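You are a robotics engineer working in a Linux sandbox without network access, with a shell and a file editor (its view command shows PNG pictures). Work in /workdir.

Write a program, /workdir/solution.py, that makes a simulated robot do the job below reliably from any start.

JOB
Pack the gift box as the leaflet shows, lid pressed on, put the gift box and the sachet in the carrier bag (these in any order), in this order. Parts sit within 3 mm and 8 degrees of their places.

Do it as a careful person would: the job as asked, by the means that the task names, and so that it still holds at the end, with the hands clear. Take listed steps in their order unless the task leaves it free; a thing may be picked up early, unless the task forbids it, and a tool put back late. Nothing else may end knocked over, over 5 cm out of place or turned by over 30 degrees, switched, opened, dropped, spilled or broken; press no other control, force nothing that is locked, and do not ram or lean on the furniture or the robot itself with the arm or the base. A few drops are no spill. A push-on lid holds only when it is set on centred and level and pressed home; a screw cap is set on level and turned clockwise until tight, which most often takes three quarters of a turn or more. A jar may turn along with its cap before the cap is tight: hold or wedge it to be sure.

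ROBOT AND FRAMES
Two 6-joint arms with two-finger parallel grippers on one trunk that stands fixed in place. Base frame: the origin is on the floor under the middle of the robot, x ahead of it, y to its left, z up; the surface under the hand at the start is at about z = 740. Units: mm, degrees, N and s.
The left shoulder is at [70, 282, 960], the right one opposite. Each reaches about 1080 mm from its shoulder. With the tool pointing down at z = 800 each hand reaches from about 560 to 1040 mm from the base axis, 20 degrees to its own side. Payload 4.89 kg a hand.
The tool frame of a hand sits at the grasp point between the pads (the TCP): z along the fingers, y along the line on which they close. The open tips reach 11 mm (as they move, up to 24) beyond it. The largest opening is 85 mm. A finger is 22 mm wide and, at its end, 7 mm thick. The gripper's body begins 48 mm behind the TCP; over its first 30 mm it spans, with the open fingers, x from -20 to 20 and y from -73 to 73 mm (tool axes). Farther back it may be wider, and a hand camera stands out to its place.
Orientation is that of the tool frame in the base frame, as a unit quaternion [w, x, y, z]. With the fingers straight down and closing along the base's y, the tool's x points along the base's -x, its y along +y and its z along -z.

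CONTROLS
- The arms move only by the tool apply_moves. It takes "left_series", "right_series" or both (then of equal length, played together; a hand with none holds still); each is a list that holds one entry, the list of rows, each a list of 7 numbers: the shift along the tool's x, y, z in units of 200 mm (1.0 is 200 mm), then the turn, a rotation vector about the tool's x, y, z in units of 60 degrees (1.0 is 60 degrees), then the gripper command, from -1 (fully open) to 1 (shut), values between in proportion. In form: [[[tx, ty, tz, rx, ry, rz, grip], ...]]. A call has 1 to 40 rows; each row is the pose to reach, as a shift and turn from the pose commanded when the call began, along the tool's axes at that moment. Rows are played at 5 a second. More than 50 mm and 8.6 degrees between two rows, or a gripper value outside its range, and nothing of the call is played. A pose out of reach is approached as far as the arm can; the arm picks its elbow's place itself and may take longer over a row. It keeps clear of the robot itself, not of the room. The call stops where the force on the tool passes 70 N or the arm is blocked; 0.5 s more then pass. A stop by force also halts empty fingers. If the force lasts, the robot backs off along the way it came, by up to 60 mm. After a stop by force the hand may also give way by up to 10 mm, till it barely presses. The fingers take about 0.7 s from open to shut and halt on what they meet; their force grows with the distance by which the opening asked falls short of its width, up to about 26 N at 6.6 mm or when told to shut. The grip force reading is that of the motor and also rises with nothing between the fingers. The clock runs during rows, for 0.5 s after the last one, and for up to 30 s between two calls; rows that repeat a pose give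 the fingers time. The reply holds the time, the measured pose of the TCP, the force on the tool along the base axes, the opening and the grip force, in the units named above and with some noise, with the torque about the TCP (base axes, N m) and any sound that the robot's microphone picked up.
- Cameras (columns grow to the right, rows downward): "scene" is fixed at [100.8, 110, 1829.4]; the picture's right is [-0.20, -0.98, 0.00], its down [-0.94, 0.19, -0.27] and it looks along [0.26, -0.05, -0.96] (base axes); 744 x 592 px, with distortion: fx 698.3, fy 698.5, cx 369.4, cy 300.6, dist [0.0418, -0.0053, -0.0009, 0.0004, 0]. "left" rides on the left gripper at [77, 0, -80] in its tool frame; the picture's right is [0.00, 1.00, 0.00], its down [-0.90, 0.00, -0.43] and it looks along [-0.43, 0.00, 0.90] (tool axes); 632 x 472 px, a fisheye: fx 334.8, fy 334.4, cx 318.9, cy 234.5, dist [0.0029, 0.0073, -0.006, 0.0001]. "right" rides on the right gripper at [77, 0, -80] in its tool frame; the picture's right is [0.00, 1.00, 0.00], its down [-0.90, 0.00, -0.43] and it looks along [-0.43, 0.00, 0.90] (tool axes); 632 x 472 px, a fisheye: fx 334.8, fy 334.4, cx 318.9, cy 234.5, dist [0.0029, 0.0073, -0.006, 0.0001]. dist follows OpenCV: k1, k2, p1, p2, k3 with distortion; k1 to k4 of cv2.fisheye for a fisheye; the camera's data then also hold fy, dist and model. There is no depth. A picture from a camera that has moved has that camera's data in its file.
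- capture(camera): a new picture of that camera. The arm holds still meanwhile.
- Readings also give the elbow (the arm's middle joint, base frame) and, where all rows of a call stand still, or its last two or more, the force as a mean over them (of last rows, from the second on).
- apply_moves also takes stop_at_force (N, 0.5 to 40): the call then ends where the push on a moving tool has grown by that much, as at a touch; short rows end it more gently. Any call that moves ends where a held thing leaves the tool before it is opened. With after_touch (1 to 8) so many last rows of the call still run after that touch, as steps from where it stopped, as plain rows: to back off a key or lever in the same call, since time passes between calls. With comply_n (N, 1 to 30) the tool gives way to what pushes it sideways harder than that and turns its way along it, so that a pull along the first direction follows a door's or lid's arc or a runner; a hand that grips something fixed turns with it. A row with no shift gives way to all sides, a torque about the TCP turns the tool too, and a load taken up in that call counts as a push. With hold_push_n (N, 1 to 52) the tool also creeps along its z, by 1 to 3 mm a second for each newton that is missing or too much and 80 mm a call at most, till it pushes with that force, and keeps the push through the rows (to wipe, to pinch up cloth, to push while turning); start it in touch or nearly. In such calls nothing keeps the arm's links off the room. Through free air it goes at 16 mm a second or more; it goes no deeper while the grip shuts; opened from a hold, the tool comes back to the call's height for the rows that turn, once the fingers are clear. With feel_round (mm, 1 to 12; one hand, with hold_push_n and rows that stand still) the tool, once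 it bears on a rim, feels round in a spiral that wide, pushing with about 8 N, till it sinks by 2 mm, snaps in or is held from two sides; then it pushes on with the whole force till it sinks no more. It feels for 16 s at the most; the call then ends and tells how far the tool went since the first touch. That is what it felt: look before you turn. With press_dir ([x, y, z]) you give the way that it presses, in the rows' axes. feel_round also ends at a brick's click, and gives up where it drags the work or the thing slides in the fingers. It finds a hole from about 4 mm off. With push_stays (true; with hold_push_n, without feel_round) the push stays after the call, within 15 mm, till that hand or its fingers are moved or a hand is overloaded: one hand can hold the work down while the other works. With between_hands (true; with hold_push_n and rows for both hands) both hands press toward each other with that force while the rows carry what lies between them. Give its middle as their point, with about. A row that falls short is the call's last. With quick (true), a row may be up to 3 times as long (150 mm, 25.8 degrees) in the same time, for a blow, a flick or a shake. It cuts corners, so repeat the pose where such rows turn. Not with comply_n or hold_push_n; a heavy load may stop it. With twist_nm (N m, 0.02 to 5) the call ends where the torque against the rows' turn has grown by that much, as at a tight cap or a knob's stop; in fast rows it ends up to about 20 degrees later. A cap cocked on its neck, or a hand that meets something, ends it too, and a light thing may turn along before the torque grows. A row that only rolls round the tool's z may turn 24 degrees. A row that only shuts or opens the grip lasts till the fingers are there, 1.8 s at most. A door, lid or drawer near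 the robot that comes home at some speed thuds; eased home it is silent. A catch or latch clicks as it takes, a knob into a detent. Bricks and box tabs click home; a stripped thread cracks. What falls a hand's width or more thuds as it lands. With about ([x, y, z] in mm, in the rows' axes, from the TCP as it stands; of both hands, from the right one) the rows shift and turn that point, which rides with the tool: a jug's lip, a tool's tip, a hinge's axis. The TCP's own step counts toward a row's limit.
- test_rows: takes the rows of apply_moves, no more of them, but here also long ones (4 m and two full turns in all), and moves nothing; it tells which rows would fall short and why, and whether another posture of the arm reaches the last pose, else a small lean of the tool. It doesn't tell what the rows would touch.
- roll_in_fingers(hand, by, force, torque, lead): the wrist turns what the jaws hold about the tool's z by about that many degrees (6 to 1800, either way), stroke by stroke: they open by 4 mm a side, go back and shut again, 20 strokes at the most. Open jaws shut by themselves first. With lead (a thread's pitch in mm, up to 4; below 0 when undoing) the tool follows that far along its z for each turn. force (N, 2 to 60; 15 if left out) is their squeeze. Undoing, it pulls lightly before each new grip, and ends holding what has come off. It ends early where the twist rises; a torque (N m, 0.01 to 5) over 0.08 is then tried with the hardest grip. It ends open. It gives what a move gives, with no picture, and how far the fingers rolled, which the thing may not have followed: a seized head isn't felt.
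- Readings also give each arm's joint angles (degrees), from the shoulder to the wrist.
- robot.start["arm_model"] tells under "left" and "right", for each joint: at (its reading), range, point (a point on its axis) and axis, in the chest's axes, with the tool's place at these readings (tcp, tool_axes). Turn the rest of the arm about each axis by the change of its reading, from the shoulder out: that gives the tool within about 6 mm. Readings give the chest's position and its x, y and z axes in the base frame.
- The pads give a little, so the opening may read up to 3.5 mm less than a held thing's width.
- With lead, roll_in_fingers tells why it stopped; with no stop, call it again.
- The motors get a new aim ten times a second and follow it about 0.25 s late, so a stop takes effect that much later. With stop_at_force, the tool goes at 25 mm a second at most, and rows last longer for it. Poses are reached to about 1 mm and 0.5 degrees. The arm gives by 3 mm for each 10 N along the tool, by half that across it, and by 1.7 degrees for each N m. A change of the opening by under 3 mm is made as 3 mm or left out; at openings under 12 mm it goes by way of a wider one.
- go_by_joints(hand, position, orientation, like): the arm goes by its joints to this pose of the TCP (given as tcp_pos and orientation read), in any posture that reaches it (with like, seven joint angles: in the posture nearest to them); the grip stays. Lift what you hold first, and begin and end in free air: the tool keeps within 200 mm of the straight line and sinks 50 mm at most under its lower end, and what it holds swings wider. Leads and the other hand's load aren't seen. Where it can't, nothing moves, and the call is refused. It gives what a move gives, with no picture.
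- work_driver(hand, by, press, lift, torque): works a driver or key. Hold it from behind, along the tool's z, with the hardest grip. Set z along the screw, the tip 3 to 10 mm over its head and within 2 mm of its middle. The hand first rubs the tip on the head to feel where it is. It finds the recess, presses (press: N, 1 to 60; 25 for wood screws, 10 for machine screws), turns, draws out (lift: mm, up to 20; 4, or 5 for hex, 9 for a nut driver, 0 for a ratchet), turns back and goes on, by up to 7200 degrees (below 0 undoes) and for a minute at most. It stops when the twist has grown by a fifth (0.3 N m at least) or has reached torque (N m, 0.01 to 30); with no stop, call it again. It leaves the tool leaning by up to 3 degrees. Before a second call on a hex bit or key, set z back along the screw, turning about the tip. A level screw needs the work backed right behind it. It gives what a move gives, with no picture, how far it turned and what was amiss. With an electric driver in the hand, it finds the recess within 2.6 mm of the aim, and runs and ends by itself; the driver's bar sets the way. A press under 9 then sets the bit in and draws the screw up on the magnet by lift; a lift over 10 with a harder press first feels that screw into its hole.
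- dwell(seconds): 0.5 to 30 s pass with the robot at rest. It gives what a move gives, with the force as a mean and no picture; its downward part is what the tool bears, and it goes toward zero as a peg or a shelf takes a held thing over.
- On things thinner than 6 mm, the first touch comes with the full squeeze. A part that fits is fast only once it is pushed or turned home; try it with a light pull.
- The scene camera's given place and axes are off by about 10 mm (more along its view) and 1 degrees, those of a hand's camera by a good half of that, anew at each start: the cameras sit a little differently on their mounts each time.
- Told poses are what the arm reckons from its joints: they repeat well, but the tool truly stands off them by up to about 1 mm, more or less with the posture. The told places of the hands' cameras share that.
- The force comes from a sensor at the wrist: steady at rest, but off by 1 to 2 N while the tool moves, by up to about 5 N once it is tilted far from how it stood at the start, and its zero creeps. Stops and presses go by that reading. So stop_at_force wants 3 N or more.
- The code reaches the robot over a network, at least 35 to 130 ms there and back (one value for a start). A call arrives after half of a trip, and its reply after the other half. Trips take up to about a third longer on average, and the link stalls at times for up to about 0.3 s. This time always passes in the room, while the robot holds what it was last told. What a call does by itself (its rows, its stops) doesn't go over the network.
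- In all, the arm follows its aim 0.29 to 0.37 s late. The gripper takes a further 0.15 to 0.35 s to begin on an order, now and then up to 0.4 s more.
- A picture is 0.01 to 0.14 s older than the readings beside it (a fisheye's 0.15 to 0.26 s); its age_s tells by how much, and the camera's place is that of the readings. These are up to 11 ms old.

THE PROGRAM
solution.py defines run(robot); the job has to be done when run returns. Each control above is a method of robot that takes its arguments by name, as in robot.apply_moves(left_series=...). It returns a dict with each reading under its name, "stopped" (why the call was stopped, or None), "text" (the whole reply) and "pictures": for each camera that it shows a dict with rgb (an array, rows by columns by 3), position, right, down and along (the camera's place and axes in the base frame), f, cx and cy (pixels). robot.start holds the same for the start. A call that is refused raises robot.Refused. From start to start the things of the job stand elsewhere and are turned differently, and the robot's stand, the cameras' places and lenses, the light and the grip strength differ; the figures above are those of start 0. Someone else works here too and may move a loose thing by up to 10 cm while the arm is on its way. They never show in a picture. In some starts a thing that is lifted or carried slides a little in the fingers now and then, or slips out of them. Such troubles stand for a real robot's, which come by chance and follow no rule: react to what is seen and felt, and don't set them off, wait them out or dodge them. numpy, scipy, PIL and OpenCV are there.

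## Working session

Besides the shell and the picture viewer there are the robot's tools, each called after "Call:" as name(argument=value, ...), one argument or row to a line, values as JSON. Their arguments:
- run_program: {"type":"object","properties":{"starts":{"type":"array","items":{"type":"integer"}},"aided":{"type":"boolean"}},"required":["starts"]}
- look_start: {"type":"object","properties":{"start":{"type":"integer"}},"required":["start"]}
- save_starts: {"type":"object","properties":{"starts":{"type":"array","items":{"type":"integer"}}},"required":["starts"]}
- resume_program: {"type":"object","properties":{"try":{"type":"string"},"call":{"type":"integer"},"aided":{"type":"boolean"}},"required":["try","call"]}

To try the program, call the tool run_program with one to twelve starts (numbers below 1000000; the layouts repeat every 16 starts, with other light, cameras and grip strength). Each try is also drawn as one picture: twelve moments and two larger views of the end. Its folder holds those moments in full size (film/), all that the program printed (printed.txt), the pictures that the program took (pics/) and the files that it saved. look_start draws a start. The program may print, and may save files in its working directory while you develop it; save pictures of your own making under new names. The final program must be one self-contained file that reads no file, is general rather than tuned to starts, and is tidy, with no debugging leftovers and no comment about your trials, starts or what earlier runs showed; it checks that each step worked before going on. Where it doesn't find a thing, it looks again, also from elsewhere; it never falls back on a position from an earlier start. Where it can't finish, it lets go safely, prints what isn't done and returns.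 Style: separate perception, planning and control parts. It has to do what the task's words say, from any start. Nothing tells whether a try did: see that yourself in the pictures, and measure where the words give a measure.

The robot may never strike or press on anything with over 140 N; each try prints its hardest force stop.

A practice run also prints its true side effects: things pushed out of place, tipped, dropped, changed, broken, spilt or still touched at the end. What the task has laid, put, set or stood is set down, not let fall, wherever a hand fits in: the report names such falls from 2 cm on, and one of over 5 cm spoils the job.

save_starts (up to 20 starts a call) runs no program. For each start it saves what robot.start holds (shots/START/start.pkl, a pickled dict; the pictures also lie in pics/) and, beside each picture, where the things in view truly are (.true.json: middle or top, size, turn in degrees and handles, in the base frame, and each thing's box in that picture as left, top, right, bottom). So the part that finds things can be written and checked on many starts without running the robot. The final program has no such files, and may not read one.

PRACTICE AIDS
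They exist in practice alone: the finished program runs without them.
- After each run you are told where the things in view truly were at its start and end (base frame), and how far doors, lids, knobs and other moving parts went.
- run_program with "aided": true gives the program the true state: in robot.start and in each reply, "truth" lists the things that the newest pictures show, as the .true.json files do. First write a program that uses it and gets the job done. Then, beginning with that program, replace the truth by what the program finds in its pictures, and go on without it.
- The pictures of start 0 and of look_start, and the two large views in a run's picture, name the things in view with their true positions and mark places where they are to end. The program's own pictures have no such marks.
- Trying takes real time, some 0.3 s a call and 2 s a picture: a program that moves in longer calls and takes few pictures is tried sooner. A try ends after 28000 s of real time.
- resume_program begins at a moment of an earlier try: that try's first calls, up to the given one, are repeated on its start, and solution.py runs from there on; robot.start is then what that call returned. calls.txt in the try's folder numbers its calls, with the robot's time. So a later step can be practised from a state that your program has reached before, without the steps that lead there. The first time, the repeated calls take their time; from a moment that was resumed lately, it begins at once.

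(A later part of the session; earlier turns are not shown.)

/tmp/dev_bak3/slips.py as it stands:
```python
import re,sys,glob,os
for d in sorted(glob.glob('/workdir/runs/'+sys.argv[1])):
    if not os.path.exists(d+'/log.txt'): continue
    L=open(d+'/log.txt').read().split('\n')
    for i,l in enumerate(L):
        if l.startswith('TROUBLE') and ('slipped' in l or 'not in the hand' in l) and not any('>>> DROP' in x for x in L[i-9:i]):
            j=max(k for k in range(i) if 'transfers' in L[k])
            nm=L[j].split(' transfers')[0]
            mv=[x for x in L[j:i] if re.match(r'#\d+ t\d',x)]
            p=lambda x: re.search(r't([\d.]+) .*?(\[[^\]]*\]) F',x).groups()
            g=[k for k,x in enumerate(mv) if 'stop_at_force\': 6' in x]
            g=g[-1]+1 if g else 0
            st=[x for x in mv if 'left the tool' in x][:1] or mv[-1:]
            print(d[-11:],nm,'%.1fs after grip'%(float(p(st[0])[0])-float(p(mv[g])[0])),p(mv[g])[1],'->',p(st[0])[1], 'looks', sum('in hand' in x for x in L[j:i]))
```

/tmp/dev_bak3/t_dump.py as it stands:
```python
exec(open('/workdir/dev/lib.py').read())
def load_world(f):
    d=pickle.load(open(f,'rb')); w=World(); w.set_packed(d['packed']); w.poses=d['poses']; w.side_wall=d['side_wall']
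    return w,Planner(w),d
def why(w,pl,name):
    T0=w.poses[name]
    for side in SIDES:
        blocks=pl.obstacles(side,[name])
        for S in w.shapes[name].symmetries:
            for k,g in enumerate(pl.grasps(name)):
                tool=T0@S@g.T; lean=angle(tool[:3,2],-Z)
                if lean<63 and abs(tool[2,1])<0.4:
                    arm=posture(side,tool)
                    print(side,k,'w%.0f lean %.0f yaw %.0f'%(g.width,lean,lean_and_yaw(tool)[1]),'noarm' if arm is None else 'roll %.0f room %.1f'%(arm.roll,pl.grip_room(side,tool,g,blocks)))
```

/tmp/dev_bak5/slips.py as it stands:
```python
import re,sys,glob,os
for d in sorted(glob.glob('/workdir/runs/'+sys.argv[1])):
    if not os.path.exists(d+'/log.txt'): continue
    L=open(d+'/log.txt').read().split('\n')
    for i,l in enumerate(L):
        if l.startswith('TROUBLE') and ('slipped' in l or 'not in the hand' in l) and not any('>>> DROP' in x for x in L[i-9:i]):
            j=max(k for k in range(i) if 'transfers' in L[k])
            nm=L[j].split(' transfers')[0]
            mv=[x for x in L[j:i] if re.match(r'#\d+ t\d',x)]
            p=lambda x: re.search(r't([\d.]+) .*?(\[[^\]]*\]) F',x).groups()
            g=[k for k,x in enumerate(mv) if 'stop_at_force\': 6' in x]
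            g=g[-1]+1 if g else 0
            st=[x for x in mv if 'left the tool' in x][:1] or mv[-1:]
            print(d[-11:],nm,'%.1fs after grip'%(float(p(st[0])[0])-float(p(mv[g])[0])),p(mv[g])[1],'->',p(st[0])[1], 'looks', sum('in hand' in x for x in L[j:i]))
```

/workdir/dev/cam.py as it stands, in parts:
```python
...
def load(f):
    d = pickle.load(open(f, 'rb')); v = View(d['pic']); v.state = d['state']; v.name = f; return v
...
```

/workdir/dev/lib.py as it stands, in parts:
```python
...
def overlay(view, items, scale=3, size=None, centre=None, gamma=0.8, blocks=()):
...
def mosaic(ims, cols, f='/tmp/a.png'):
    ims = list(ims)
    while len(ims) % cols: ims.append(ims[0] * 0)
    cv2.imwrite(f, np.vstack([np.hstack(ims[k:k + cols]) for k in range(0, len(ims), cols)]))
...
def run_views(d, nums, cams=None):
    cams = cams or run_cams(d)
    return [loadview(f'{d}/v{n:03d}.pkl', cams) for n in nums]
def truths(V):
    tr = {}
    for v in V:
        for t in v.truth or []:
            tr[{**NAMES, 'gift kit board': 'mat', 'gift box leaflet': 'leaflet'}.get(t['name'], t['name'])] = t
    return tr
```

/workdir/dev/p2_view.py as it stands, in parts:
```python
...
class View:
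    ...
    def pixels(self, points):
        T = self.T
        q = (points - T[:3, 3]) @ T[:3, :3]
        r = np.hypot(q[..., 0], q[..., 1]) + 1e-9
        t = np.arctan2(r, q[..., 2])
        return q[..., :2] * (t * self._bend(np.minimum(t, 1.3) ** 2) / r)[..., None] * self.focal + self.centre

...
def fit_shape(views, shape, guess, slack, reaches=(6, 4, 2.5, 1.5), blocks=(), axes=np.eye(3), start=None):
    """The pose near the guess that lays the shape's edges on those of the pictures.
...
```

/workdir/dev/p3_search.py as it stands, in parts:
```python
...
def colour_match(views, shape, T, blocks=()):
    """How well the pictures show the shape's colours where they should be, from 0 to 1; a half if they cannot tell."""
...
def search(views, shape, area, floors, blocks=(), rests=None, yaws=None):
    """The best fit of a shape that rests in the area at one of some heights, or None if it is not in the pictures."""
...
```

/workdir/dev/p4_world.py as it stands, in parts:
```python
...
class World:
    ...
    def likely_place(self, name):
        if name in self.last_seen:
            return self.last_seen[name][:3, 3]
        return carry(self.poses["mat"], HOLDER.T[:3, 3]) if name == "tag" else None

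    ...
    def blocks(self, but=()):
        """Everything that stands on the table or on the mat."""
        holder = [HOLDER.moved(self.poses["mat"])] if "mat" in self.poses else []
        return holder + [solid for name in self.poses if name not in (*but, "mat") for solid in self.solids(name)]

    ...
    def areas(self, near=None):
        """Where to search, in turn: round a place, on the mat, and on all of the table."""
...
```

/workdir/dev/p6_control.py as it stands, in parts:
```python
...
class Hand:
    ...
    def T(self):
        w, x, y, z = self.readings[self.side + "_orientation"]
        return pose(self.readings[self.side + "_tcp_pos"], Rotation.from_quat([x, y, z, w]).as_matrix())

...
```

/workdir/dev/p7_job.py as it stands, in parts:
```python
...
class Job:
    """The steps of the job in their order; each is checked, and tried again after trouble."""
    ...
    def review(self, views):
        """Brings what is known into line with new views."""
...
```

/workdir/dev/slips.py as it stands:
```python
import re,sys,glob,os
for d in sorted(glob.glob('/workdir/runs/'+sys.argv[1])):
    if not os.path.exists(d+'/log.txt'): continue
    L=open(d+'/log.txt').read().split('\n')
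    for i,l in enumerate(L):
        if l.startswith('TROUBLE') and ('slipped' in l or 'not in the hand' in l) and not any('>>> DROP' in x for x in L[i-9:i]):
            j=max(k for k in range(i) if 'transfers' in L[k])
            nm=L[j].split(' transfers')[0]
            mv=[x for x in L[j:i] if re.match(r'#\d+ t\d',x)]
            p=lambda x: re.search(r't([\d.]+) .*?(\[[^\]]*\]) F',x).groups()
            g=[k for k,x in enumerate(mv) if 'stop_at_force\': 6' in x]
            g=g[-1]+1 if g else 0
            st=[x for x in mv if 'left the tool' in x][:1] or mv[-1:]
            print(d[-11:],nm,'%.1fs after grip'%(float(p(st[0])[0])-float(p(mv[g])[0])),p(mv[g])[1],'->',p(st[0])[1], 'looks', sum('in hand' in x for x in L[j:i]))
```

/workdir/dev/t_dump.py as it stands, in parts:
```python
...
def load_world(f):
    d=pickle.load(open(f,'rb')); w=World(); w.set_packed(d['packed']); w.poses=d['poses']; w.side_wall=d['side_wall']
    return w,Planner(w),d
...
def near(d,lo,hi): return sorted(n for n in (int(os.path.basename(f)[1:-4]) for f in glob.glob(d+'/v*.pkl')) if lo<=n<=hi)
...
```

```bash
cd /workdir; python3 dev/slips.py "031_*"; awk '/===== put the sachet into the bag 1 $/{f=1} f' runs/031_start144/log.txt | grep -v "capture\|newest\|around" | cut -c1-150 | tail -42 | head -30; echo;  awk '/===== pack the tag 0/{f=1} f' runs/031_start147/log.txt | grep -v "capture" | cut -c1-170 | grep -v "^#.*left  \[\|^#.*right  \[" | grep -v "^box refit\|^sachet refit\|^lid refit\|^rim\|proposals\|newest\|TRUTH \(box\|insert\|face\|clay\|night\|soap\)" | head -70
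```

```text
31_start144 soap 9.4s after grip [406.4, -8.8, 775.8] -> [485.0, 241.7, 813.2] looks 0
31_start144 sachet 1.6s after grip [395.2, -41.7, 847.9] -> [395.4, -41.9, 873.4] looks 0
31_start145 tag 2.7s after grip [459.9, 99.4, 770.9] -> [460.2, 99.4, 789.2] looks 0
31_start145 sachet 7.4s after grip [398.7, -61.2, 769.3] -> [374.5, 8.0, 807.5] looks 0
===== put the sachet into the bag 1 
#794 t1573.8 right  [434.8, -239.9, 1042.1] F [0.1, -0.8, 0.4] w 0.0 32.5  
#797 t1575.7 right  [434.1, -166.7, 1005.0] F [-0.6, -0.9, 0.8] w 0.0 32.7  
#800 t1582.9 right  [433.8, -221.4, 1043.4] F [1.1, -0.3, 0.5] w 0.0 32.4  
#801 t1586.3 right  [434.8, -235.6, 1051.2] F [0.3, -0.2, 0.4] w 0.0 32.8  
bag refit 3 [np.float64(0.71), np.float64(0.69)] 484 col 0.82 moved [ 0.17 -0.2   0.01] err [1.4 0.6 0.5] tilt 0.0
sachet transfers 1 [('right', 0.2, True)]
#806 t1590.3 right  [386.5, -32.7, 905.5] F [-0.1, -0.5, 0.5] w 0.0 32.0  
sachet refit 1 [np.float64(0.85), np.float64(0.81)] 106 col 0.81 moved [ 0.32  0.15 -0.15] err [ 0.5  0.2 -0.5] tilt 0.0
#808 t1592.2 right  [386.5, -32.7, 905.6] F [0.3, -0.5, 0.6] w 34.1 0.0  
#810 t1597.6 right  [395.2, -41.6, 923.6] F [1.3, 0.3, 0.4] w 34.1 0.1  
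sachet refit 2 [np.float64(0.76), np.float64(0.75)] 234 col 0.74 moved [-0.05 -0.23  0.06] err [ 0.4 -0.  -0.4] tilt 0.0
#812 t1599.7 right  [395.5, -42.2, 877.9] F [1.4, -0.1, 0.3] w 34.1 0.1  
sachet refit 3 [np.float64(0.75), np.float64(0.74)] 371 col 0.73 moved [-0.17  0.13 -0.04] err [ 0.3  0.1 -0.5] tilt 0.0
#814 t1602.6 right {'stop_at_force': 6} [395.3, -41.7, 848.8] F [0.8, -0.4, 0.9] M [0.06, 0.06, 0.0] w 34.1 0.2  
#815 t1604.4 right  [395.4, -41.6, 848.7] F [0.9, 0.2, 0.4] w 2.3 34.2  
#816 t1606.2 right  [395.3, -42.0, 873.7] F [1.0, -0.4, -0.5] w 2.3 33.8  
sachet lifted, error [-0.14  0.    0.33 -0.   -0.44  0.  ]
#818 t1609.4 right  [343.9, -78.9, 952.8] F [1.0, -0.1, -0.7] w 2.3 33.9  
>>> DROP sachet row 25
#821 t1613.5 right  [433.7, -222.2, 1032.9] F [0.8, -0.4, 0.0] w 17.9 0.1  ['heard: thud']
#822 t1615.2 right  [433.7, -222.2, 1032.9] F [0.6, -0.2, -0.1] w 17.9 0.0  
#823 t1617.2 right  [433.7, -222.1, 1032.9] F [0.7, 0.0, 0.2] w 0.0 32.3  
TROUBLE what the hand held has slipped out w823.pkl
===== put the sachet into the bag 2 recover
#825 t1623.0 right  [434.7, -239.7, 1042.5] F [-0.4, -0.7, 0.3] w 0.0 32.4  
#828 t1624.9 right  [433.6, -167.2, 1005.7] F [-0.5, -1.3, 0.6] w 0.0 31.4  
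#831 t1632.3 right  [434.6, -224.3, 1043.9] F [0.5, -0.2, 0.8] w 0.0 31.6  
#832 t1635.5 right  [434.4, -235.4, 1051.6] F [0.6, 0.1, 0.4] w 0.0 32.7  
bag refit 3 [np.float64(0.72), np.float64(0.71)] 487 col 0.82 moved [-0.26  0.11  0.08] err [1.1 0.7 0.5] tilt 0.0

===== pack the tag 0 
tag transfers 6 [('right', 0.6, True), ('left', 0.7, True), ('right', 5.5, True), ('left', 5.3, True)]
tag refit 1 [np.float64(0.95), np.float64(0.86)] 68 col 1.00 moved [ 0.41  0.16 -0.07] err [0.5 0.1 0. ] tilt 0.0
tag refit 2 [np.float64(0.92), np.float64(0.91)] 135 col 1.00 moved [ 0.07  0.14 -0.06] err [ 0.6  0.2 -0. ] tilt 0.0
tag refit 3 [np.float64(0.92), np.float64(0.9)] 230 col 1.00 moved [ 0.1   0.16 -0.06] err [ 0.7  0.4 -0.1] tilt 0.0
#325 t557.9 right {'stop_at_force': 6} [503.4, 22.8, 802.2] F [-0.5, -0.6, 0.4] M [0.11, -0.1, -0.01] w 16.4 0.0  
TRUTH tag [503.0, 22.0, 766.0] -> [503.0, 22.0, 791.0] 0
tag lifted, error [ 0.58 -0.   -0.04  0.    0.24 -0.  ]
>>> DROP tag row 20
TRUTH tag [503.0, 22.0, 791.0] -> [578.0, -145.0, 794.0] 0
TROUBLE what the hand held has slipped out w331.pkl
===== pack the tag 1 recover
tag SEAT [-0.67 -0.49  2.2  -0.94  0.79  0.17] rise 2.5 s 0.37 355 col 0.45
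tag refit 9 [np.float64(0.81)] 202 col 0.91 moved [ 0.03  0.1  -0.09] err [ 10.3 -48.2 -40.9] tilt 80.5
print lead -0.040 upright 0.17
===== pack the tag 1 
tag transfers 0 []
tag transfers 0 []
box transfers 54 [('right', -11.6, False), ('left', -11.4, False), ('right', -10.2, False), ('left', -10.3, False)]
box around 0.79 182 (60.08568395071918, 179.9718600699539)
#371 t646.7 right {'stop_at_force': 6} [600.9, -103.7, 768.8] F [-0.2, -0.4, 0.2] M [0.07, -0.05, 0.0] w 76.3 0.0  
box lifted, error [ 0.27  0.    0.7   0.    0.15 -0.  ]
box in hand [-0.09 -0.27  0.08 -0.33  0.11  0.21] s 0.69 114
#379 t664.2 right {'stop_at_force': 3.5} [495.9, -137.7, 769.3] F [-0.2, -0.2, -2.3] M [0.06, -0.05, 0.0] w 57.7 9.9 stopped in row 8 (right hand): the force on the tool 
tag transfers 0 []
tag transfers 0 []
box transfers 0 []
#386 t692.6 right {'stop_at_force': 3} [588.8, -192.5, 769.8] F [-0.6, 0.1, 0.2] M [0.03, -0.09, -0.02] w 0.0 16.9 stopped in row 17 (right hand): the force on the tool c
#387 t697.1 right {'hold_push_n': 3} [582.9, -241.9, 769.8] F [-0.7, 1.5, 3.4] M [0.08, -0.05, -0.02] w 0.0 17.1  
TROUBLE there was no room to take the tag w388.pkl
===== pack the tag 2 recover
#389 t702.0 right {'stop_at_force': 8} [582.0, -242.1, 858.3] F [-0.6, -0.5, -0.3] M [0.1, -0.1, -0.03] w 0.0 21.5  
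tag SEAT [ 0.54 -0.12  1.36  0.82  0.58  0.89] rise 1.6 s 0.23 315 col 0.08
tag refit 9 [np.float64(0.01)] 521 col 0.02 moved [-0.33 -2.45  0.12] err [  69.1 -152.3  -40.8] tilt 99.2
tag SEAT [-0.86  0.22  2.27  0.84 -1.71 -0.02] rise 2.6 s 0.29 709 col 0.11
tag refit 17 [np.float64(0.03)] 1192 col 0.02 moved [-0.02 -0.27 -0.03] err [  69.4 -150.2  -40.9] tilt 102.1
===== pack the tag 2 
TROUBLE the tag is not to be seen w443.pkl
===== pack the tag 3 recover
tag SEAT [-0.55  0.36 -3.67  0.57 -0.32 -1.79] rise -3.5 s 0.23 313 col 0.17
tag refit 9 [np.float64(0.05), np.float64(0.03)] 935 col 0.06 moved [-0.49 -1.67  9.89] err [  68.9 -151.6  -31. ] tilt 90.0
tag SEAT [-0.88 -0.03 -4.51 -0.2  -0.92  1.06] rise -4.4 s 0.22 609 col 0.19
tag refit 18 [np.float64(0.03), np.float64(0.03)] 1620 col 0.04 moved [-0.73 -1.5   9.88] err [  68.7 -151.4  -31. ] tilt 90.0
===== pack the tag 3 
TROUBLE the tag is not to be seen w502.pkl
===== pack the tag 4 recover
tag SEAT [-0.3  -0.2  -3.6   1.07 -0.38  0.5 ] rise -3.3 s 0.24 210 col 0.10
tag refit 9 [np.float64(0.01)] 666 col 0.02 moved [-0.16  0.32  0.26] err [  69.2 -149.6  -40.6] tilt 100.5
tag SEAT [-0.83  0.18 -3.6   1.39 -0.53 -0.86] rise -3.2 s 0.24 507 col 0.08
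tag refit 17 [np.float64(0.03)] 1353 col 0.02 moved [ 0.4   1.33 -0.4 ] err [  69.8 -148.6  -41.3] tilt 98.6
===== pack the tag 4 
TROUBLE the tag is not to be seen w556.pkl
===== pack the tag 5 recover
tag SEAT [-0.81  0.15 -3.48 -0.41 -0.54  1.25] rise -3.3 s 0.24 295 col 0.14
tag refit 9 [np.float64(0.75), np.float64(0.38)] 157 col 1.02 moved [0.01 0.02 0.01] err [-156.8 -167.7  -47.9] tilt 83.7
print lead -0.001 upright 0.11
===== pack the tag 5 
tag transfers 0 []
tag transfers 0 []
lid transfers 64 [('left', -8.3, False), ('left', -8.3, False), ('left', -8.3, False), ('right', -8.4, False)]
#597 t1237.8 left {'stop_at_force': 6} [384.4, -141.4, 788.0] F [1.6, 0.6, 0.7] M [-0.11, 0.23, -0.01] w 72.8 0.0  
TRUTH lid [382.0, -151.0, 767.0] -> [382.0, -151.0, 791.0] 0
lid lifted, error [ 0.14 -0.    0.08 -0.    0.08  0.  ]
>>> DROP lid row 8
TRUTH lid [382.0, -151.0, 791.0] -> [381.0, -150.0, 767.0] 0
TROUBLE what the hand held has slipped out w605.pkl
===== pack the tag 6 recover
tag refit 9 [np.float64(0.22), np.float64(0.18)] 665 col 0.12 moved [-2.02  3.26 -5.14] err [-158.8 -164.4  -53. ] tilt 90.0
tag refit 9 [np.float64(0.38), np.float64(0.33)] 98 col 1.00 moved [-2.51  3.87 -5.11] err [-159.3 -163.8  -53. ] tilt 90.0
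tag SEAT [-0.46  0.5   0.37  0.14 -0.5  -0.27] rise 0.4 s 0.22 815 col 0.04
```

```bash
cd /workdir; sed -n '/^def box_shape/,/^def rim_shape/p' dev/p1_models.py; cat > /tmp/t.py <<'EOF'
exec(open('/workdir/dev/t_dump.py').read())
d='/workdir/runs/031_start147'; N=near(d,332,362); print(N); V=run_views(d,N)
tr=truths(V)['tag']; print(tr)
mosaic([overlay(v,[],scale=3,size=(300,300),centre=v.pixels(np.array(tr["centre"]))) for v in V[:10]],5)
EOF
python3 /tmp/t.py
```

```text
def box_shape(packed=()):
    """The open box, a white neck on a gold foot, with the named parts in their places."""
    shape = Shape((190, 58, 18), [(Z, 360 if packed else 180)])
    shape.corners = shape.solids[0].skin(1e3)
    for length, width, sign in [(183.4, 51.4, 1)] + [(177.2, 45.0, -1)] * (not packed):
        for a, b, side in sides_of(rectangle(length, width, 9)):
            shape.line(a, b, Z, sign * side, OUTLINE, WHITE_KEY, step=3.0)
    for ring, key in ((rectangle(183.4, 51.4, 1), WHITE_KEY), (rectangle(189.8, 57.6, -8.5), GOLD_KEY)):
        for a, b, side in sides_of(ring):
            shape.line(a, b, side, side, MARK, key, -Z, step=5.0)
    if not packed:
        along = np.linspace(-85, 85, 15)
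        shape.paint([(x, y, 9) for x in along for y in (-24.2, 24.2)], Z, "white")
        shape.paint([(x, y, 9) for x in (-90.2, 90.2) for y in (-15, -5, 5, 15)], Z, "white")
        shape.paint([(0.85 * x, y, -5) for x in along for y in (-8, 8)], Z, "gold")
        return shape
    for a, b, side in sides_of(rectangle(*INSERT_SIZE[:2], INSERT_TOP)):
        shape.line(a, b, Z, side, CORNER, DARK_KEY)
    add_holes(shape, INSERT_TOP)
    shape.blinds = [SHAPES[name].solids[0].moved(PLACES[name]) for name in packed]
    shape.solids += shape.blinds
    shape.blinds[0] = shape.blinds[0].moved(shift(z=-1.5))
    top = np.array([(x, y, INSERT_TOP) for x in np.linspace(-84, 84, 25) for y in (-18, -6, 6, 18)])
    for name, solid in zip(packed[1:], shape.blinds[1:]):
        top = top[solid.distance(top) > 3]
        for row in SHAPES[name].paints[SHAPES[name].paints[:, 5] > 0.9]:
            shape.paint(carry(PLACES[name] @ shift(z=1.5), [row[:3]]), Z, COLOURS[int(row[6])])
    shape.paint(top, Z, "dark")
    return shape


def rim_shape():
[334, 337, 340, 343, 346, 349, 353, 356, 359]
{'name': 'small thank-you tag', 'centre': [578.0, -145.0, 794.0], 'size': [34.0, 2.0, 40.0], 'yaw': -171.0, 'tilt': 0, 'foot_top_z': [774.0, 814.0]}
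```

View /tmp/a.png

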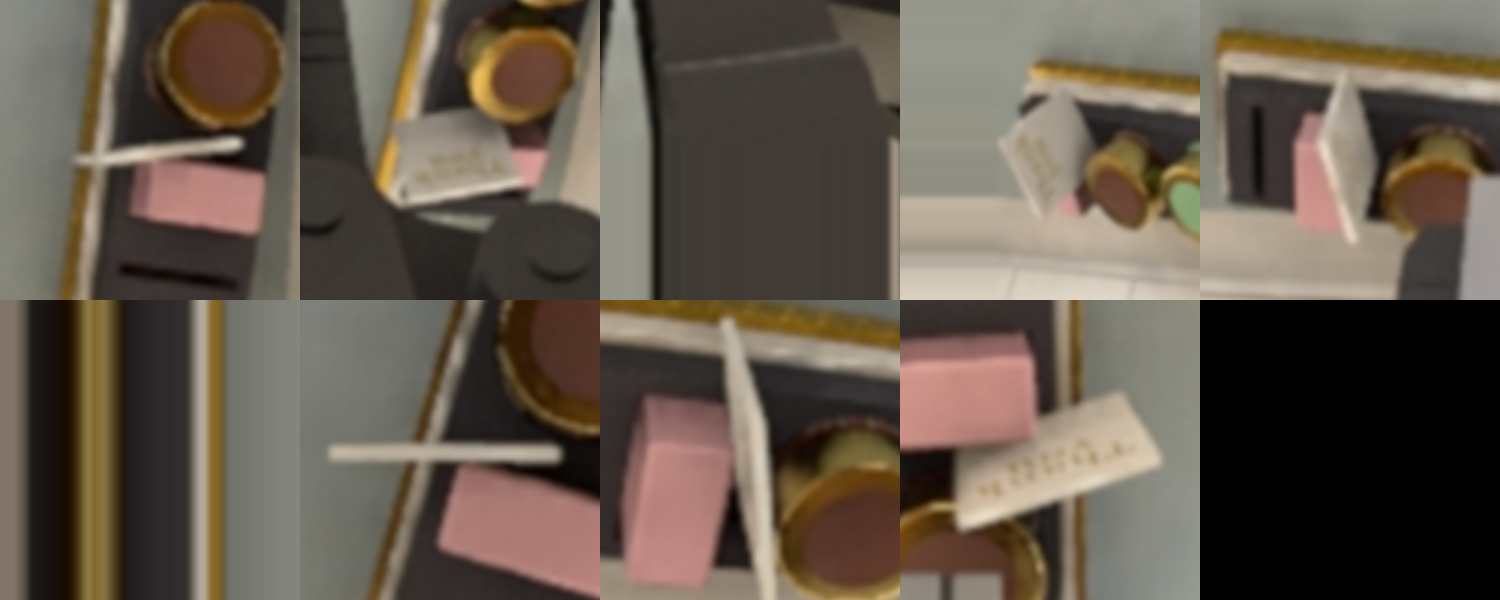

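```bash
cd /workdir; cat > dev/t_lost.py <<'EOF'
exec(open('/workdir/dev/t_dump.py').read())
import re
def cases(pat):
    for d in sorted(glob.glob('/workdir/runs/'+pat)):
        if not os.path.exists(d+'/log.txt'): continue
        L=open(d+'/log.txt').read().split('\n')
        for i,l in enumerate(L):
            m=re.search(r'TROUBLE (.*) (w\d+\.pkl)',l)
            if not m or not ('slipped' in l or 'not in the hand' in l): continue
            j=next((k for k in range(i+2,len(L)) if L[k].startswith('=====') or 'refit' in L[k] or 'proposals' in L[k] or 'SEAT' in L[k]),len(L))
            N=[int(x.split()[0][1:]) for x in L[i:j] if ' capture ' in x]
            if len(N)>=5: yield d,m.group(2),N
def run_case(d,f,N):
    w,pl,dd=load_world(d+'/'+f)
    if not dd['load']: return None
    name=dd['load'][0]; w.last_seen[name]=dd['T']@dd['load'][1]
    V=run_views(d,N); tr=truths(V)
    if name not in tr and not (name=='box' and 'lid' in tr): return None
    job=Job.__new__(Job); job.world=w; job.bagged={}; job.skills=type('S',(),{'load':None})
    if name=='sachet' and 'box' not in w.poses: job.bagged['box']=None
    t0=time.time(); job.review(V); t=tr.get(name) or tr['lid']
    err=np.linalg.norm((w.poses[name][:3,3]-t['centre'])[:2 if name=='box' else 3]) if name in w.poses else -1 if name not in w.packed else -2
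    return name,t['centre'],t.get('tilt'),round(float(err),1),round(time.time()-t0)
if __name__=='__main__':
    part,parts=int(sys.argv[2]),int(sys.argv[3]); only=sys.argv[4].split(',') if len(sys.argv)>4 else None
    for k,(d,f,N) in enumerate(cases(sys.argv[1])):
        if k%parts!=part: continue
        if only and (pickle.load(open(d+'/'+f,'rb'))['load'] or [0])[0] not in only: continue
        r=run_case(d,f,N)
        if r: print('ok  ' if 0<=r[3]<4 else 'SEAT' if r[3]==-2 else 'MISS' if r[3]<0 else 'BAD ',d[-12:],f,len(N),*r,flush=True)
EOF
(timeout 570 python3 dev/t_lost.py "0[23][0-9]_*" 0 2 > /tmp/l0.txt 2>&1 &); timeout 570 python3 dev/t_lost.py "0[23][0-9]_*" 1 2 > /tmp/l1.txt 2>&1; cat /tmp/l0.txt /tmp/l1.txt | cut -c1-4 | sort | uniq -c; grep -hv "^ok" /tmp/l0.txt /tmp/l1.txt; tail -qn1 /tmp/l0.txt /tmp/l1.txt
```

```text
      3 BAD 
      1 MISS
      7 SEAT
     47 ok  
SEAT s/020_start0 w101.pkl 8 insert [489.0, 34.0, 762.0] 0 -2.0 0
SEAT /020_start10 w363.pkl 9 lid [571.0, -15.0, 777.0] 0 -2.0 0
BAD  /024_start13 w306.pkl 9 soap [491.0, -98.0, 782.0] 90 21.5 8
SEAT /020_start10 w101.pkl 9 insert [570.0, -14.0, 762.0] 0 -2.0 1
SEAT s/020_start2 w101.pkl 9 insert [613.0, -42.0, 762.0] 0 -2.0 0
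SEAT /021_start12 w422.pkl 9 lid [528.0, -84.0, 777.0] 0 -2.0 0
SEAT s/021_start4 w284.pkl 9 lid [543.0, -48.0, 777.0] 0 -2.0 0
SEAT s/023_start3 w153.pkl 9 clay mask [606.0, -80.0, 770.0] 0 -2.0 0
BAD  /024_start12 w313.pkl 9 soap [523.0, -151.0, 782.0] 90 20.5 14
MISS s/024_start2 w428.pkl 9 tag [593.0, -96.0, 810.0] 3 -1.0 78
BAD  s/024_start9 w407.pkl 9 soap [473.0, 122.0, 782.0] 90 15.4 8
BAD  /024_start13 w306.pkl 9 soap [491.0, -98.0, 782.0] 90 21.5 8
ok   029_start134 w475.pkl 9 sachet [432.0, -73.0, 794.0] 0 1.1 5
```

```bash
cd /workdir; cat > /tmp/t.py <<'EOF'
__name__='x'
exec(open('/workdir/dev/t_lost.py').read())
want={('024_start13','w306.pkl'),('024_start12','w313.pkl'),('024_start9','w407.pkl'),('024_start2','w428.pkl'),('031_start147','w331.pkl')}
ims=[]
for d,f,N in cases('0[23][14]_*'):
    if (os.path.basename(d),f) not in want: continue
    w,pl,dd=load_world(d+'/'+f); name=dd['load'][0]; w.last_seen[name]=dd['T']@dd['load'][1]; V=run_views(d,N); t=truths(V)[name]; sh=w.shapes[name]
    B=w.blocks(); print(d[-12:],name,t['centre'],t['tilt'],t['yaw'],'last',w.last_seen[name][:3,3])
    for label,area,floors,rests in [('near',w.areas(w.likely_place(name))[0],[743],None),('wide',w.areas(w.likely_place(name))[1],[743],None),('top',w.areas(w.likely_place(name))[0],[774,790],None)]:
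        t0=time.time(); fit=search(V,sh,area,floors,B,rests)
        if fit:
            free=fit_shape(V,sh,fit.T,[.1]*6,(1.5,))
            print('  ',label,fit.T[:3,3],'s %.2f col %.2f'%(fit.support,colour_match(V,sh,fit.T,B)),fit.count,free.count,'%.0fs'%(time.time()-t0))
        else: print('  ',label,None)
    ims+=[overlay(v,[],scale=3,size=(300,300),centre=v.pixels(np.array(t["centre"]))) for v in V[-2:]]
mosaic(ims,5)
EOF
python3 /tmp/t.py
```

```text
/024_start12 soap [523.0, -151.0, 782.0] 90 86.0 last [ 520.41 -125.56  848.91]
   near [ 520.99 -162.    770.92] s 0.65 col 1.02 405 810 4s
   wide [ 520.97 -162.03  770.91] s 0.66 col 1.02 399 808 5s
   top [ 521.82 -150.2   782.5 ] s 0.86 col 1.01 587 791 6s
/024_start13 soap [491.0, -98.0, 782.0] 90 89.0 last [493.84 -63.93 845.55]
   near [ 490.54 -109.82  771.2 ] s 0.66 col 1.01 379 729 4s
   wide [ 492.05 -110.49  770.02] s 0.62 col 1.02 393 736 5s
   top [492.21 -98.46 782.46] s 0.85 col 1.02 496 654 6s
s/024_start2 tag [593.0, -96.0, 810.0] 3 -13.0 last [594.24 -95.13 845.  ]
   near None
   wide None
   top [593.62 -96.18 811.02] s 0.84 col 0.94 494 585 7s
s/024_start9 soap [473.0, 122.0, 782.0] 90 -177.0 last [456.22 111.29 844.63]
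   near [483.6  122.7  771.25] s 0.66 col 1.02 570 1049 5s
   wide [484.47 122.66 771.26] s 0.65 col 1.02 562 1048 5s
   top [473.5  122.73 782.71] s 0.89 col 1.02 898 992 6s
031_start147 tag [578.0, -145.0, 794.0] 0 -171.0 last [ 591.14 -173.    848.93]
   near [ 588.54 -192.72  753.83] s 0.75 col 0.89 230 744 5s
   wide None
   top [ 578.6  -145.43  794.86] s 0.87 col 0.97 635 758 8s
```

View /tmp/a.png

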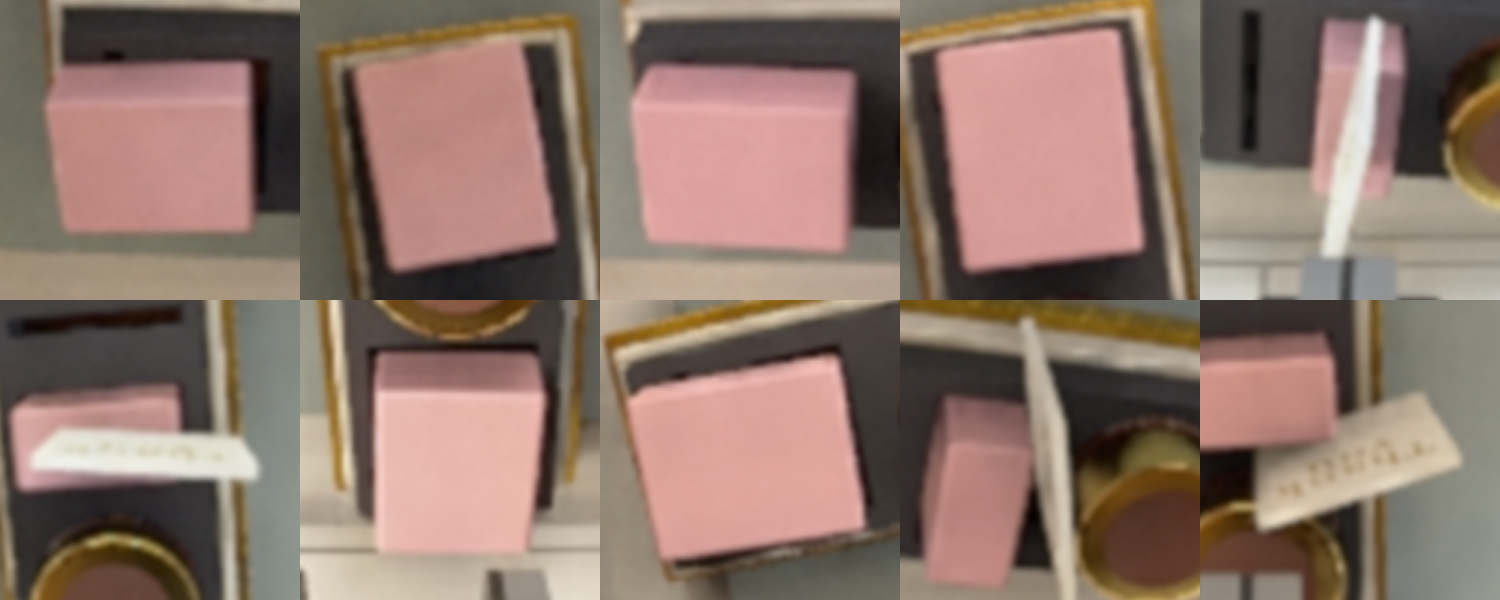

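```bash
cd /workdir; ls dev; wc -l dev/p*.py; cat dev/p4_world.py
```

```text
bak1
bak2
bak3
bak4
bak5
base.py
brief.sh
build.sh
cal6.pkl
cal_survey.pkl
cam.py
collect.py
colours.pkl
dbg.py
dropbuild.sh
ed.py
fix6L.npy
fix6R.npy
lib.py
mech.py
mech2.py
mech3.py
p0_head.py
p1_models.py
p2_view.py
p3_search.py
p4_world.py
p5_plan.py
p6_control.py
p7_job.py
slips.py
stats.py
survey.py
t_cal.py
t_col.py
t_dropplan.py
t_dump.py
t_flip.py
t_held.py
t_key.py
t_lost.py
t_plan.py
t_sach.py
world16.pkl
world17.pkl
world18.pkl
world19.pkl
world20.pkl
world21.pkl
world22.pkl
world23.pkl
world24.pkl
world25.pkl
world26.pkl
world27.pkl
world28.pkl
world29.pkl
world30.pkl
world31.pkl
x_drag.py
x_drop.py
x_flat.py
x_seam.py
x_wiggle.py
xbuild.sh
   173 dev/p0_head.py
   314 dev/p1_models.py
   265 dev/p2_view.py
   217 dev/p3_search.py
   210 dev/p4_world.py
   425 dev/p5_plan.py
   372 dev/p6_control.py
   401 dev/p7_job.py
  2377 total


# ---- What is known of the table ------------------------------------------------------

MAT_TOP = TABLE_TOP + 6
SHUT_BOX = shift(z=16.5)
HOLDER = Block(shift(-55, -10, 11), np.array([17.0, 9.0, 8.0]))


class World:
    """The things and where they were last seen; the packed parts count as part of the box."""

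    def __init__(self):
        self.shapes, self.poses = dict(SHAPES), {}
        self.packed, self.last_seen = [], {}
        self.side_wall = None

    def set_packed(self, names):
        self.packed = names
        self.shapes["box"] = SHAPES["shut box"] if "lid" in names else box_shape(names)

    def unpack_lid(self, height):
        """Takes the lid to be a loose thing again, which lies some mm too high on the box."""
        self.poses["box"] = self.poses["box"] @ inverse(SHUT_BOX)
        self.poses["lid"] = self.poses["box"] @ shift(z=height) @ PLACES["lid"]
        self.set_packed(self.packed[:-1])

    def where(self, name):
        if name not in self.poses:
            raise Trouble(f"the {name} is not to be seen")
        return self.poses[name]

    def forget(self, name):
        if name in self.poses:
            self.last_seen[name] = self.poses.pop(name)

    def likely_place(self, name):
        if name in self.last_seen:
            return self.last_seen[name][:3, 3]
        return carry(self.poses["mat"], HOLDER.T[:3, 3]) if name == "tag" else None

    def solids(self, name):
        return [solid.moved(self.poses[name]) for solid in self.shapes[name].solids] if name in self.poses else []

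    def blocks(self, but=()):
        """Everything that stands on the table or on the mat."""
        holder = [HOLDER.moved(self.poses["mat"])] if "mat" in self.poses else []
        return holder + [solid for name in self.poses if name not in (*but, "mat") for solid in self.solids(name)]

    def over_bag(self, point):
        bag = self.poses.get("bag")
        return bag is not None and (np.abs(carry(inverse(bag), point)) < SHAPES["bag"].size / 2 + 30)[:2].all()

    def beside_mat(self, x, y, z=0.0):
        return np.array([*(self.poses["mat"][:2, 3] + (x, y)), z])

    def fixtures(self):
        """The table, the mat, the walls and the shelf, placed from what was seen."""
        fixed = [block((-100, -1500, 0), (1500, 1500, TABLE_TOP))]
        if "mat" not in self.poses:
            return fixed
        x, y, _ = self.beside_mat(0, 0)
        back = self.poses["leaflet"][0, 3] if "leaflet" in self.poses else x + 215
        side = y - 670 if self.side_wall is None else self.side_wall
        if "leaflet" not in self.poses:
            fixed.append(Block(self.leaflet_at(215, -140), SHAPES["leaflet"].size / 2 + (100, 0, 0)))
        if "bag" not in self.poses:
            fixed.append(block((x - 70, y - 600, 0), (x + 110, y - 285, 975)))
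        return fixed + self.solids("mat") + [
            block((back + 117, -1500, 0), (1500, 1500, 2500)),
            block((back - 92, -1500, 1275), (1500, 1500, 2500)), block((x - 200, -1500, 0), (1500, side, 2500)),
            block((x - 200, y + 450, 0), (1500, 1500, 830))]

    def areas(self, near=None):
        """Where to search, in turn: round a place, on the mat, and on all of the table."""
        x, y, _ = self.beside_mat(0, 0)
        table = np.array([(x - 185, x + 320), (y - 640, y + 430)])
        wishes = [[(x - 140, x + 140), (y - 270, y + 270)], table]
        if near is not None:
            wishes[:0] = [[(c - reach, c + reach) for c in near[:2]] for reach in (60, 220)]
        return [np.clip(wish, table[:, :1], table[:, 1:]) for wish in wishes]

    def on_mat(self, points):
        """How far points are inside the mat's edge."""
        return (SHAPES["mat"].size / 2 - np.abs(carry(inverse(self.poses["mat"]), points)))[..., :2].min(axis=-1)

    def level_rests(self, name, T):
        """The poses near T in which the thing rests flat on the mat or on the table."""
        shape = self.shapes[name]
        up = max((A[:3, :3] @ up for A in (T @ S for S in shape.symmetries) for up, _ in shape.rests), key=lambda up: up[2])
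        level = pose(T[:3, 3], raising(up)[:3, :3] @ T[:3, :3])
        inside = self.on_mat(T[:3, 3])
        lifts = [floor - shape.lowest(level) for floor, near in ((MAT_TOP, inside > -8), (TABLE_TOP, inside < 8)) if near]
        return [shift(z=lift) @ level for lift in lifts if angle(up, Z) < 20 and abs(lift) < 8]

    def refit(self, name, views, support=0.4):
        """Makes a thing's pose exact from new views; False if it is not seen where it was."""
        shape, guess, slack = self.shapes[name], self.poses[name], 4.0
        blocks = self.blocks(but=[name])
        tilt = float(np.clip(300 / shape.size.max(), 3, 8))
        best = max((fit_shape(views, shape, guess, [slack, slack, 2, tilt, tilt, 5], (2 * slack, 4, 3, 2, 1.5), blocks,
                              start=nudged(guess, np.array([0, 0, 0, *lean, 0])))
                    for lean in [(0, 0), (tilt, 0), (-tilt, 0), (0, tilt), (0, -tilt)]), key=lambda fit: fit.support)
        flats = [fit_shape(views, shape, level, [slack, slack, 0.3, 0.05, 0.05, 5], (5, 3, 2, 1.5), blocks)
                 for level in self.level_rests(name, best.T) or self.level_rests(name, guess)]
        LOG(name, "refit", len(views), [round(f.support, 2) for f in [best] + flats], end=" ")
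        inside = self.on_mat(carry(best.T, shape.corners))
        leeway = 0.06 if inside.min() < 3 and inside.max() > -3 else 0.2
        best = max([fit for fit in flats if fit.support > best.support - leeway] or [best], key=lambda fit: fit.support)
        LOG(best.count, "col %.2f" % colour_match(views, shape, best.T, blocks), "moved", pose_error(best.T, guess)[:3], "err", ERR(name, best.T), "tilt %.1f" % angle(best.T[:3, 2], Z))
        if not (best.support > 0.72 and best.count > 60 or convincing(best, views, shape, blocks, support)):
            return False
        self.poses[name] = best.T
        return True

    def in_view(self, name, views):
        corners = carry(self.poses[name], self.shapes[name].corners)
        return any(view.shows(corners, self.blocks(but=[name])).mean() > 0.4 for view in views)

    def gone(self, name, view):
        """True if a view looks at a thing's place and shows it elsewhere or not at all."""
        shape, T, blocks = self.shapes[name], self.poses[name], self.blocks(but=[name])
        here = fit_shape([view], shape, T, [0.5] * 6, (2.5, 1.5), blocks)
        LOG(name, "newest %.2f" % here.support, here.count)
        if here.count < 25 or here.support > 0.7:
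            return False
        near = fit_around([view], shape, T, blocks)
        LOG(name, "around %.2f" % near.support, near.count, apart(near.T, T))
        if here.support > 0.45 or near.support > 0.7:
            return near.beats(here) and apart(near.T, T)[0] > 4
        return here.support < 0.25 or near.beats(here) or colour_match([view], shape, T, blocks) < 0.5

    def find(self, name, views, areas, floors=(TABLE_TOP + 3,), rests=None):
        """Searches the areas in turn for a thing; True if it was found."""
        self.poses.pop(name, None)
        for area in areas:
            fit = search(views, self.shapes[name], area, floors, self.blocks(), rests)
            if fit:
                self.poses[name] = fit.T
                self.refit(name, views)
                self.tell_way_up(name, views)
                return True
        return False

    def tell_way_up(self, name, views):
        """The tag and the lid have the same outline either way up."""
        tell = {"tag": print_upward, "lid": rim_downward}.get(name)
        if tell and name in self.poses:
            self.poses[name] = tell(views, self.poses[name])

    def find_again(self, name, views):
        """Seeks a lost thing under what now covers its old place, lying on top of other things, or leaning on them."""
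        if name in self.last_seen:
            self.poses[name], shape = self.last_seen[name], self.shapes[name]
            if not self.refit(name, views, 0.4 if self.level_rests(name, self.poses[name]) else max(shape.sure, 0.6)):
                self.find(name, views, self.areas(self.likely_place(name))[:2], MAT_TOP + np.arange(0, 50, 12),
                          shape.rests + shape.leanings())

    def fit_in_box(self, name, views, box):
        """Fits the box, which may have been nudged, and a part near its place in it; also gives what hides the part."""
        shape, place, blocks = self.shapes[name], box @ PLACES[name], []
        if name != "lid":
            covered = [solid.moved(place) for solid in shape.solids] + self.blocks(but=["box"])
            box = fit_shape(views, self.shapes["box"], box, [2, 2, 0.3, 0.1, 0.1, 1], blocks=covered).T
            blocks = [blind.moved(box) for blind in self.shapes["box"].blinds or [block((-95, -29, -9), (95, 29, 7))]]
        return box, fit_shape(views, shape, box @ PLACES[name], [2, 2, 3, 3, 3, 3], (5, 4, 2.5, 1.5), blocks), blocks

    def seated(self, name, views, felt=False):
        """Whether a part is seen in its place in the box, clearly unless it was also felt there; if so, it is packed."""
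        shape = self.shapes[name]
        box, fit, blocks = max((self.fit_in_box(name, views, self.poses["box"] @ flip) for flip in self.shapes["box"].symmetries),
                               key=lambda found: found[1].support)
        off = carry(fit.T, shape.corners) - carry(box @ PLACES[name], shape.corners)
        aside, rise = off.mean(axis=0)[:2], off[:, 2].max()
        LOG(name, "SEAT", pose_error(inverse(box) @ fit.T, PLACES[name]), "rise %.1f s %.2f" % (rise, fit.support), fit.count, "col %.2f" % colour_match(views, shape, fit.T, blocks))
        if np.linalg.norm(aside) > 4.5 or rise > (9 if name == "lid" else 4):
            return False
        colour, bar = colour_match(views, shape, fit.T, blocks), 0.14 if name in ("tag", "lid") else 0.28
        if not (fit.support > 0.8 or (fit.support * colour > bar if felt else min(fit.support, colour) > 0.6)):
            return False
        self.poses["box"] = shift(*aside) @ box @ SHUT_BOX if name == "lid" else box
        self.set_packed(self.packed + [name])
        return True

    def fit_fixture(self, name, views, starts):
        """Fits the mat or the leaflet, which stand square on the table, from the best of some starts."""
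        slack = [30, 30, 0.5, 0.1, 0.1, 3]
        blocks = self.blocks(but=[name])
        fit = max((fit_shape(views, SHAPES[name], T, slack, (25, 14, 7, 3), blocks) for T in starts), key=lambda fit: fit.support)
        fit = fit_shape(views, SHAPES[name], fit.T, slack, (5, 3, 2, 1.5), blocks)
        LOG(name, "fixture %.2f" % fit.support, fit.T[:3, 3], heading(fit.T[:3, 0]), ERR(name, fit.T))
        if fit.support > 0.35:
            self.poses[name] = fit.T

    def lay_mat(self, T):
        self.poses["mat"] = SHAPES["mat"].resting(Z, heading(T[:3, 0]), (*T[:2, 3], TABLE_TOP))

    def find_mat(self, views):
        fit = search(views, SHAPES["mat"], [(200, 750), (-350, 450)], [TABLE_TOP], yaws=range(-99, -80, 2))
        if not fit:
            raise Trouble("the mat is not in view")
        self.lay_mat(fit.T)

    def refit_mat(self, views):
        """Makes the mat's pose exact; its colour alone may have misled, so the places round it are tried too."""
        self.fit_fixture("mat", views, [shift(x, y) @ self.poses["mat"] for x in range(-140, 141, 35) for y in range(-70, 71, 35)])
        self.lay_mat(self.poses["mat"])

    def leaflet_at(self, x, y):
        return SHAPES["leaflet"].resting(SHAPES["leaflet"].rests[0][0], -90, self.beside_mat(x, y, TABLE_TOP))
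```

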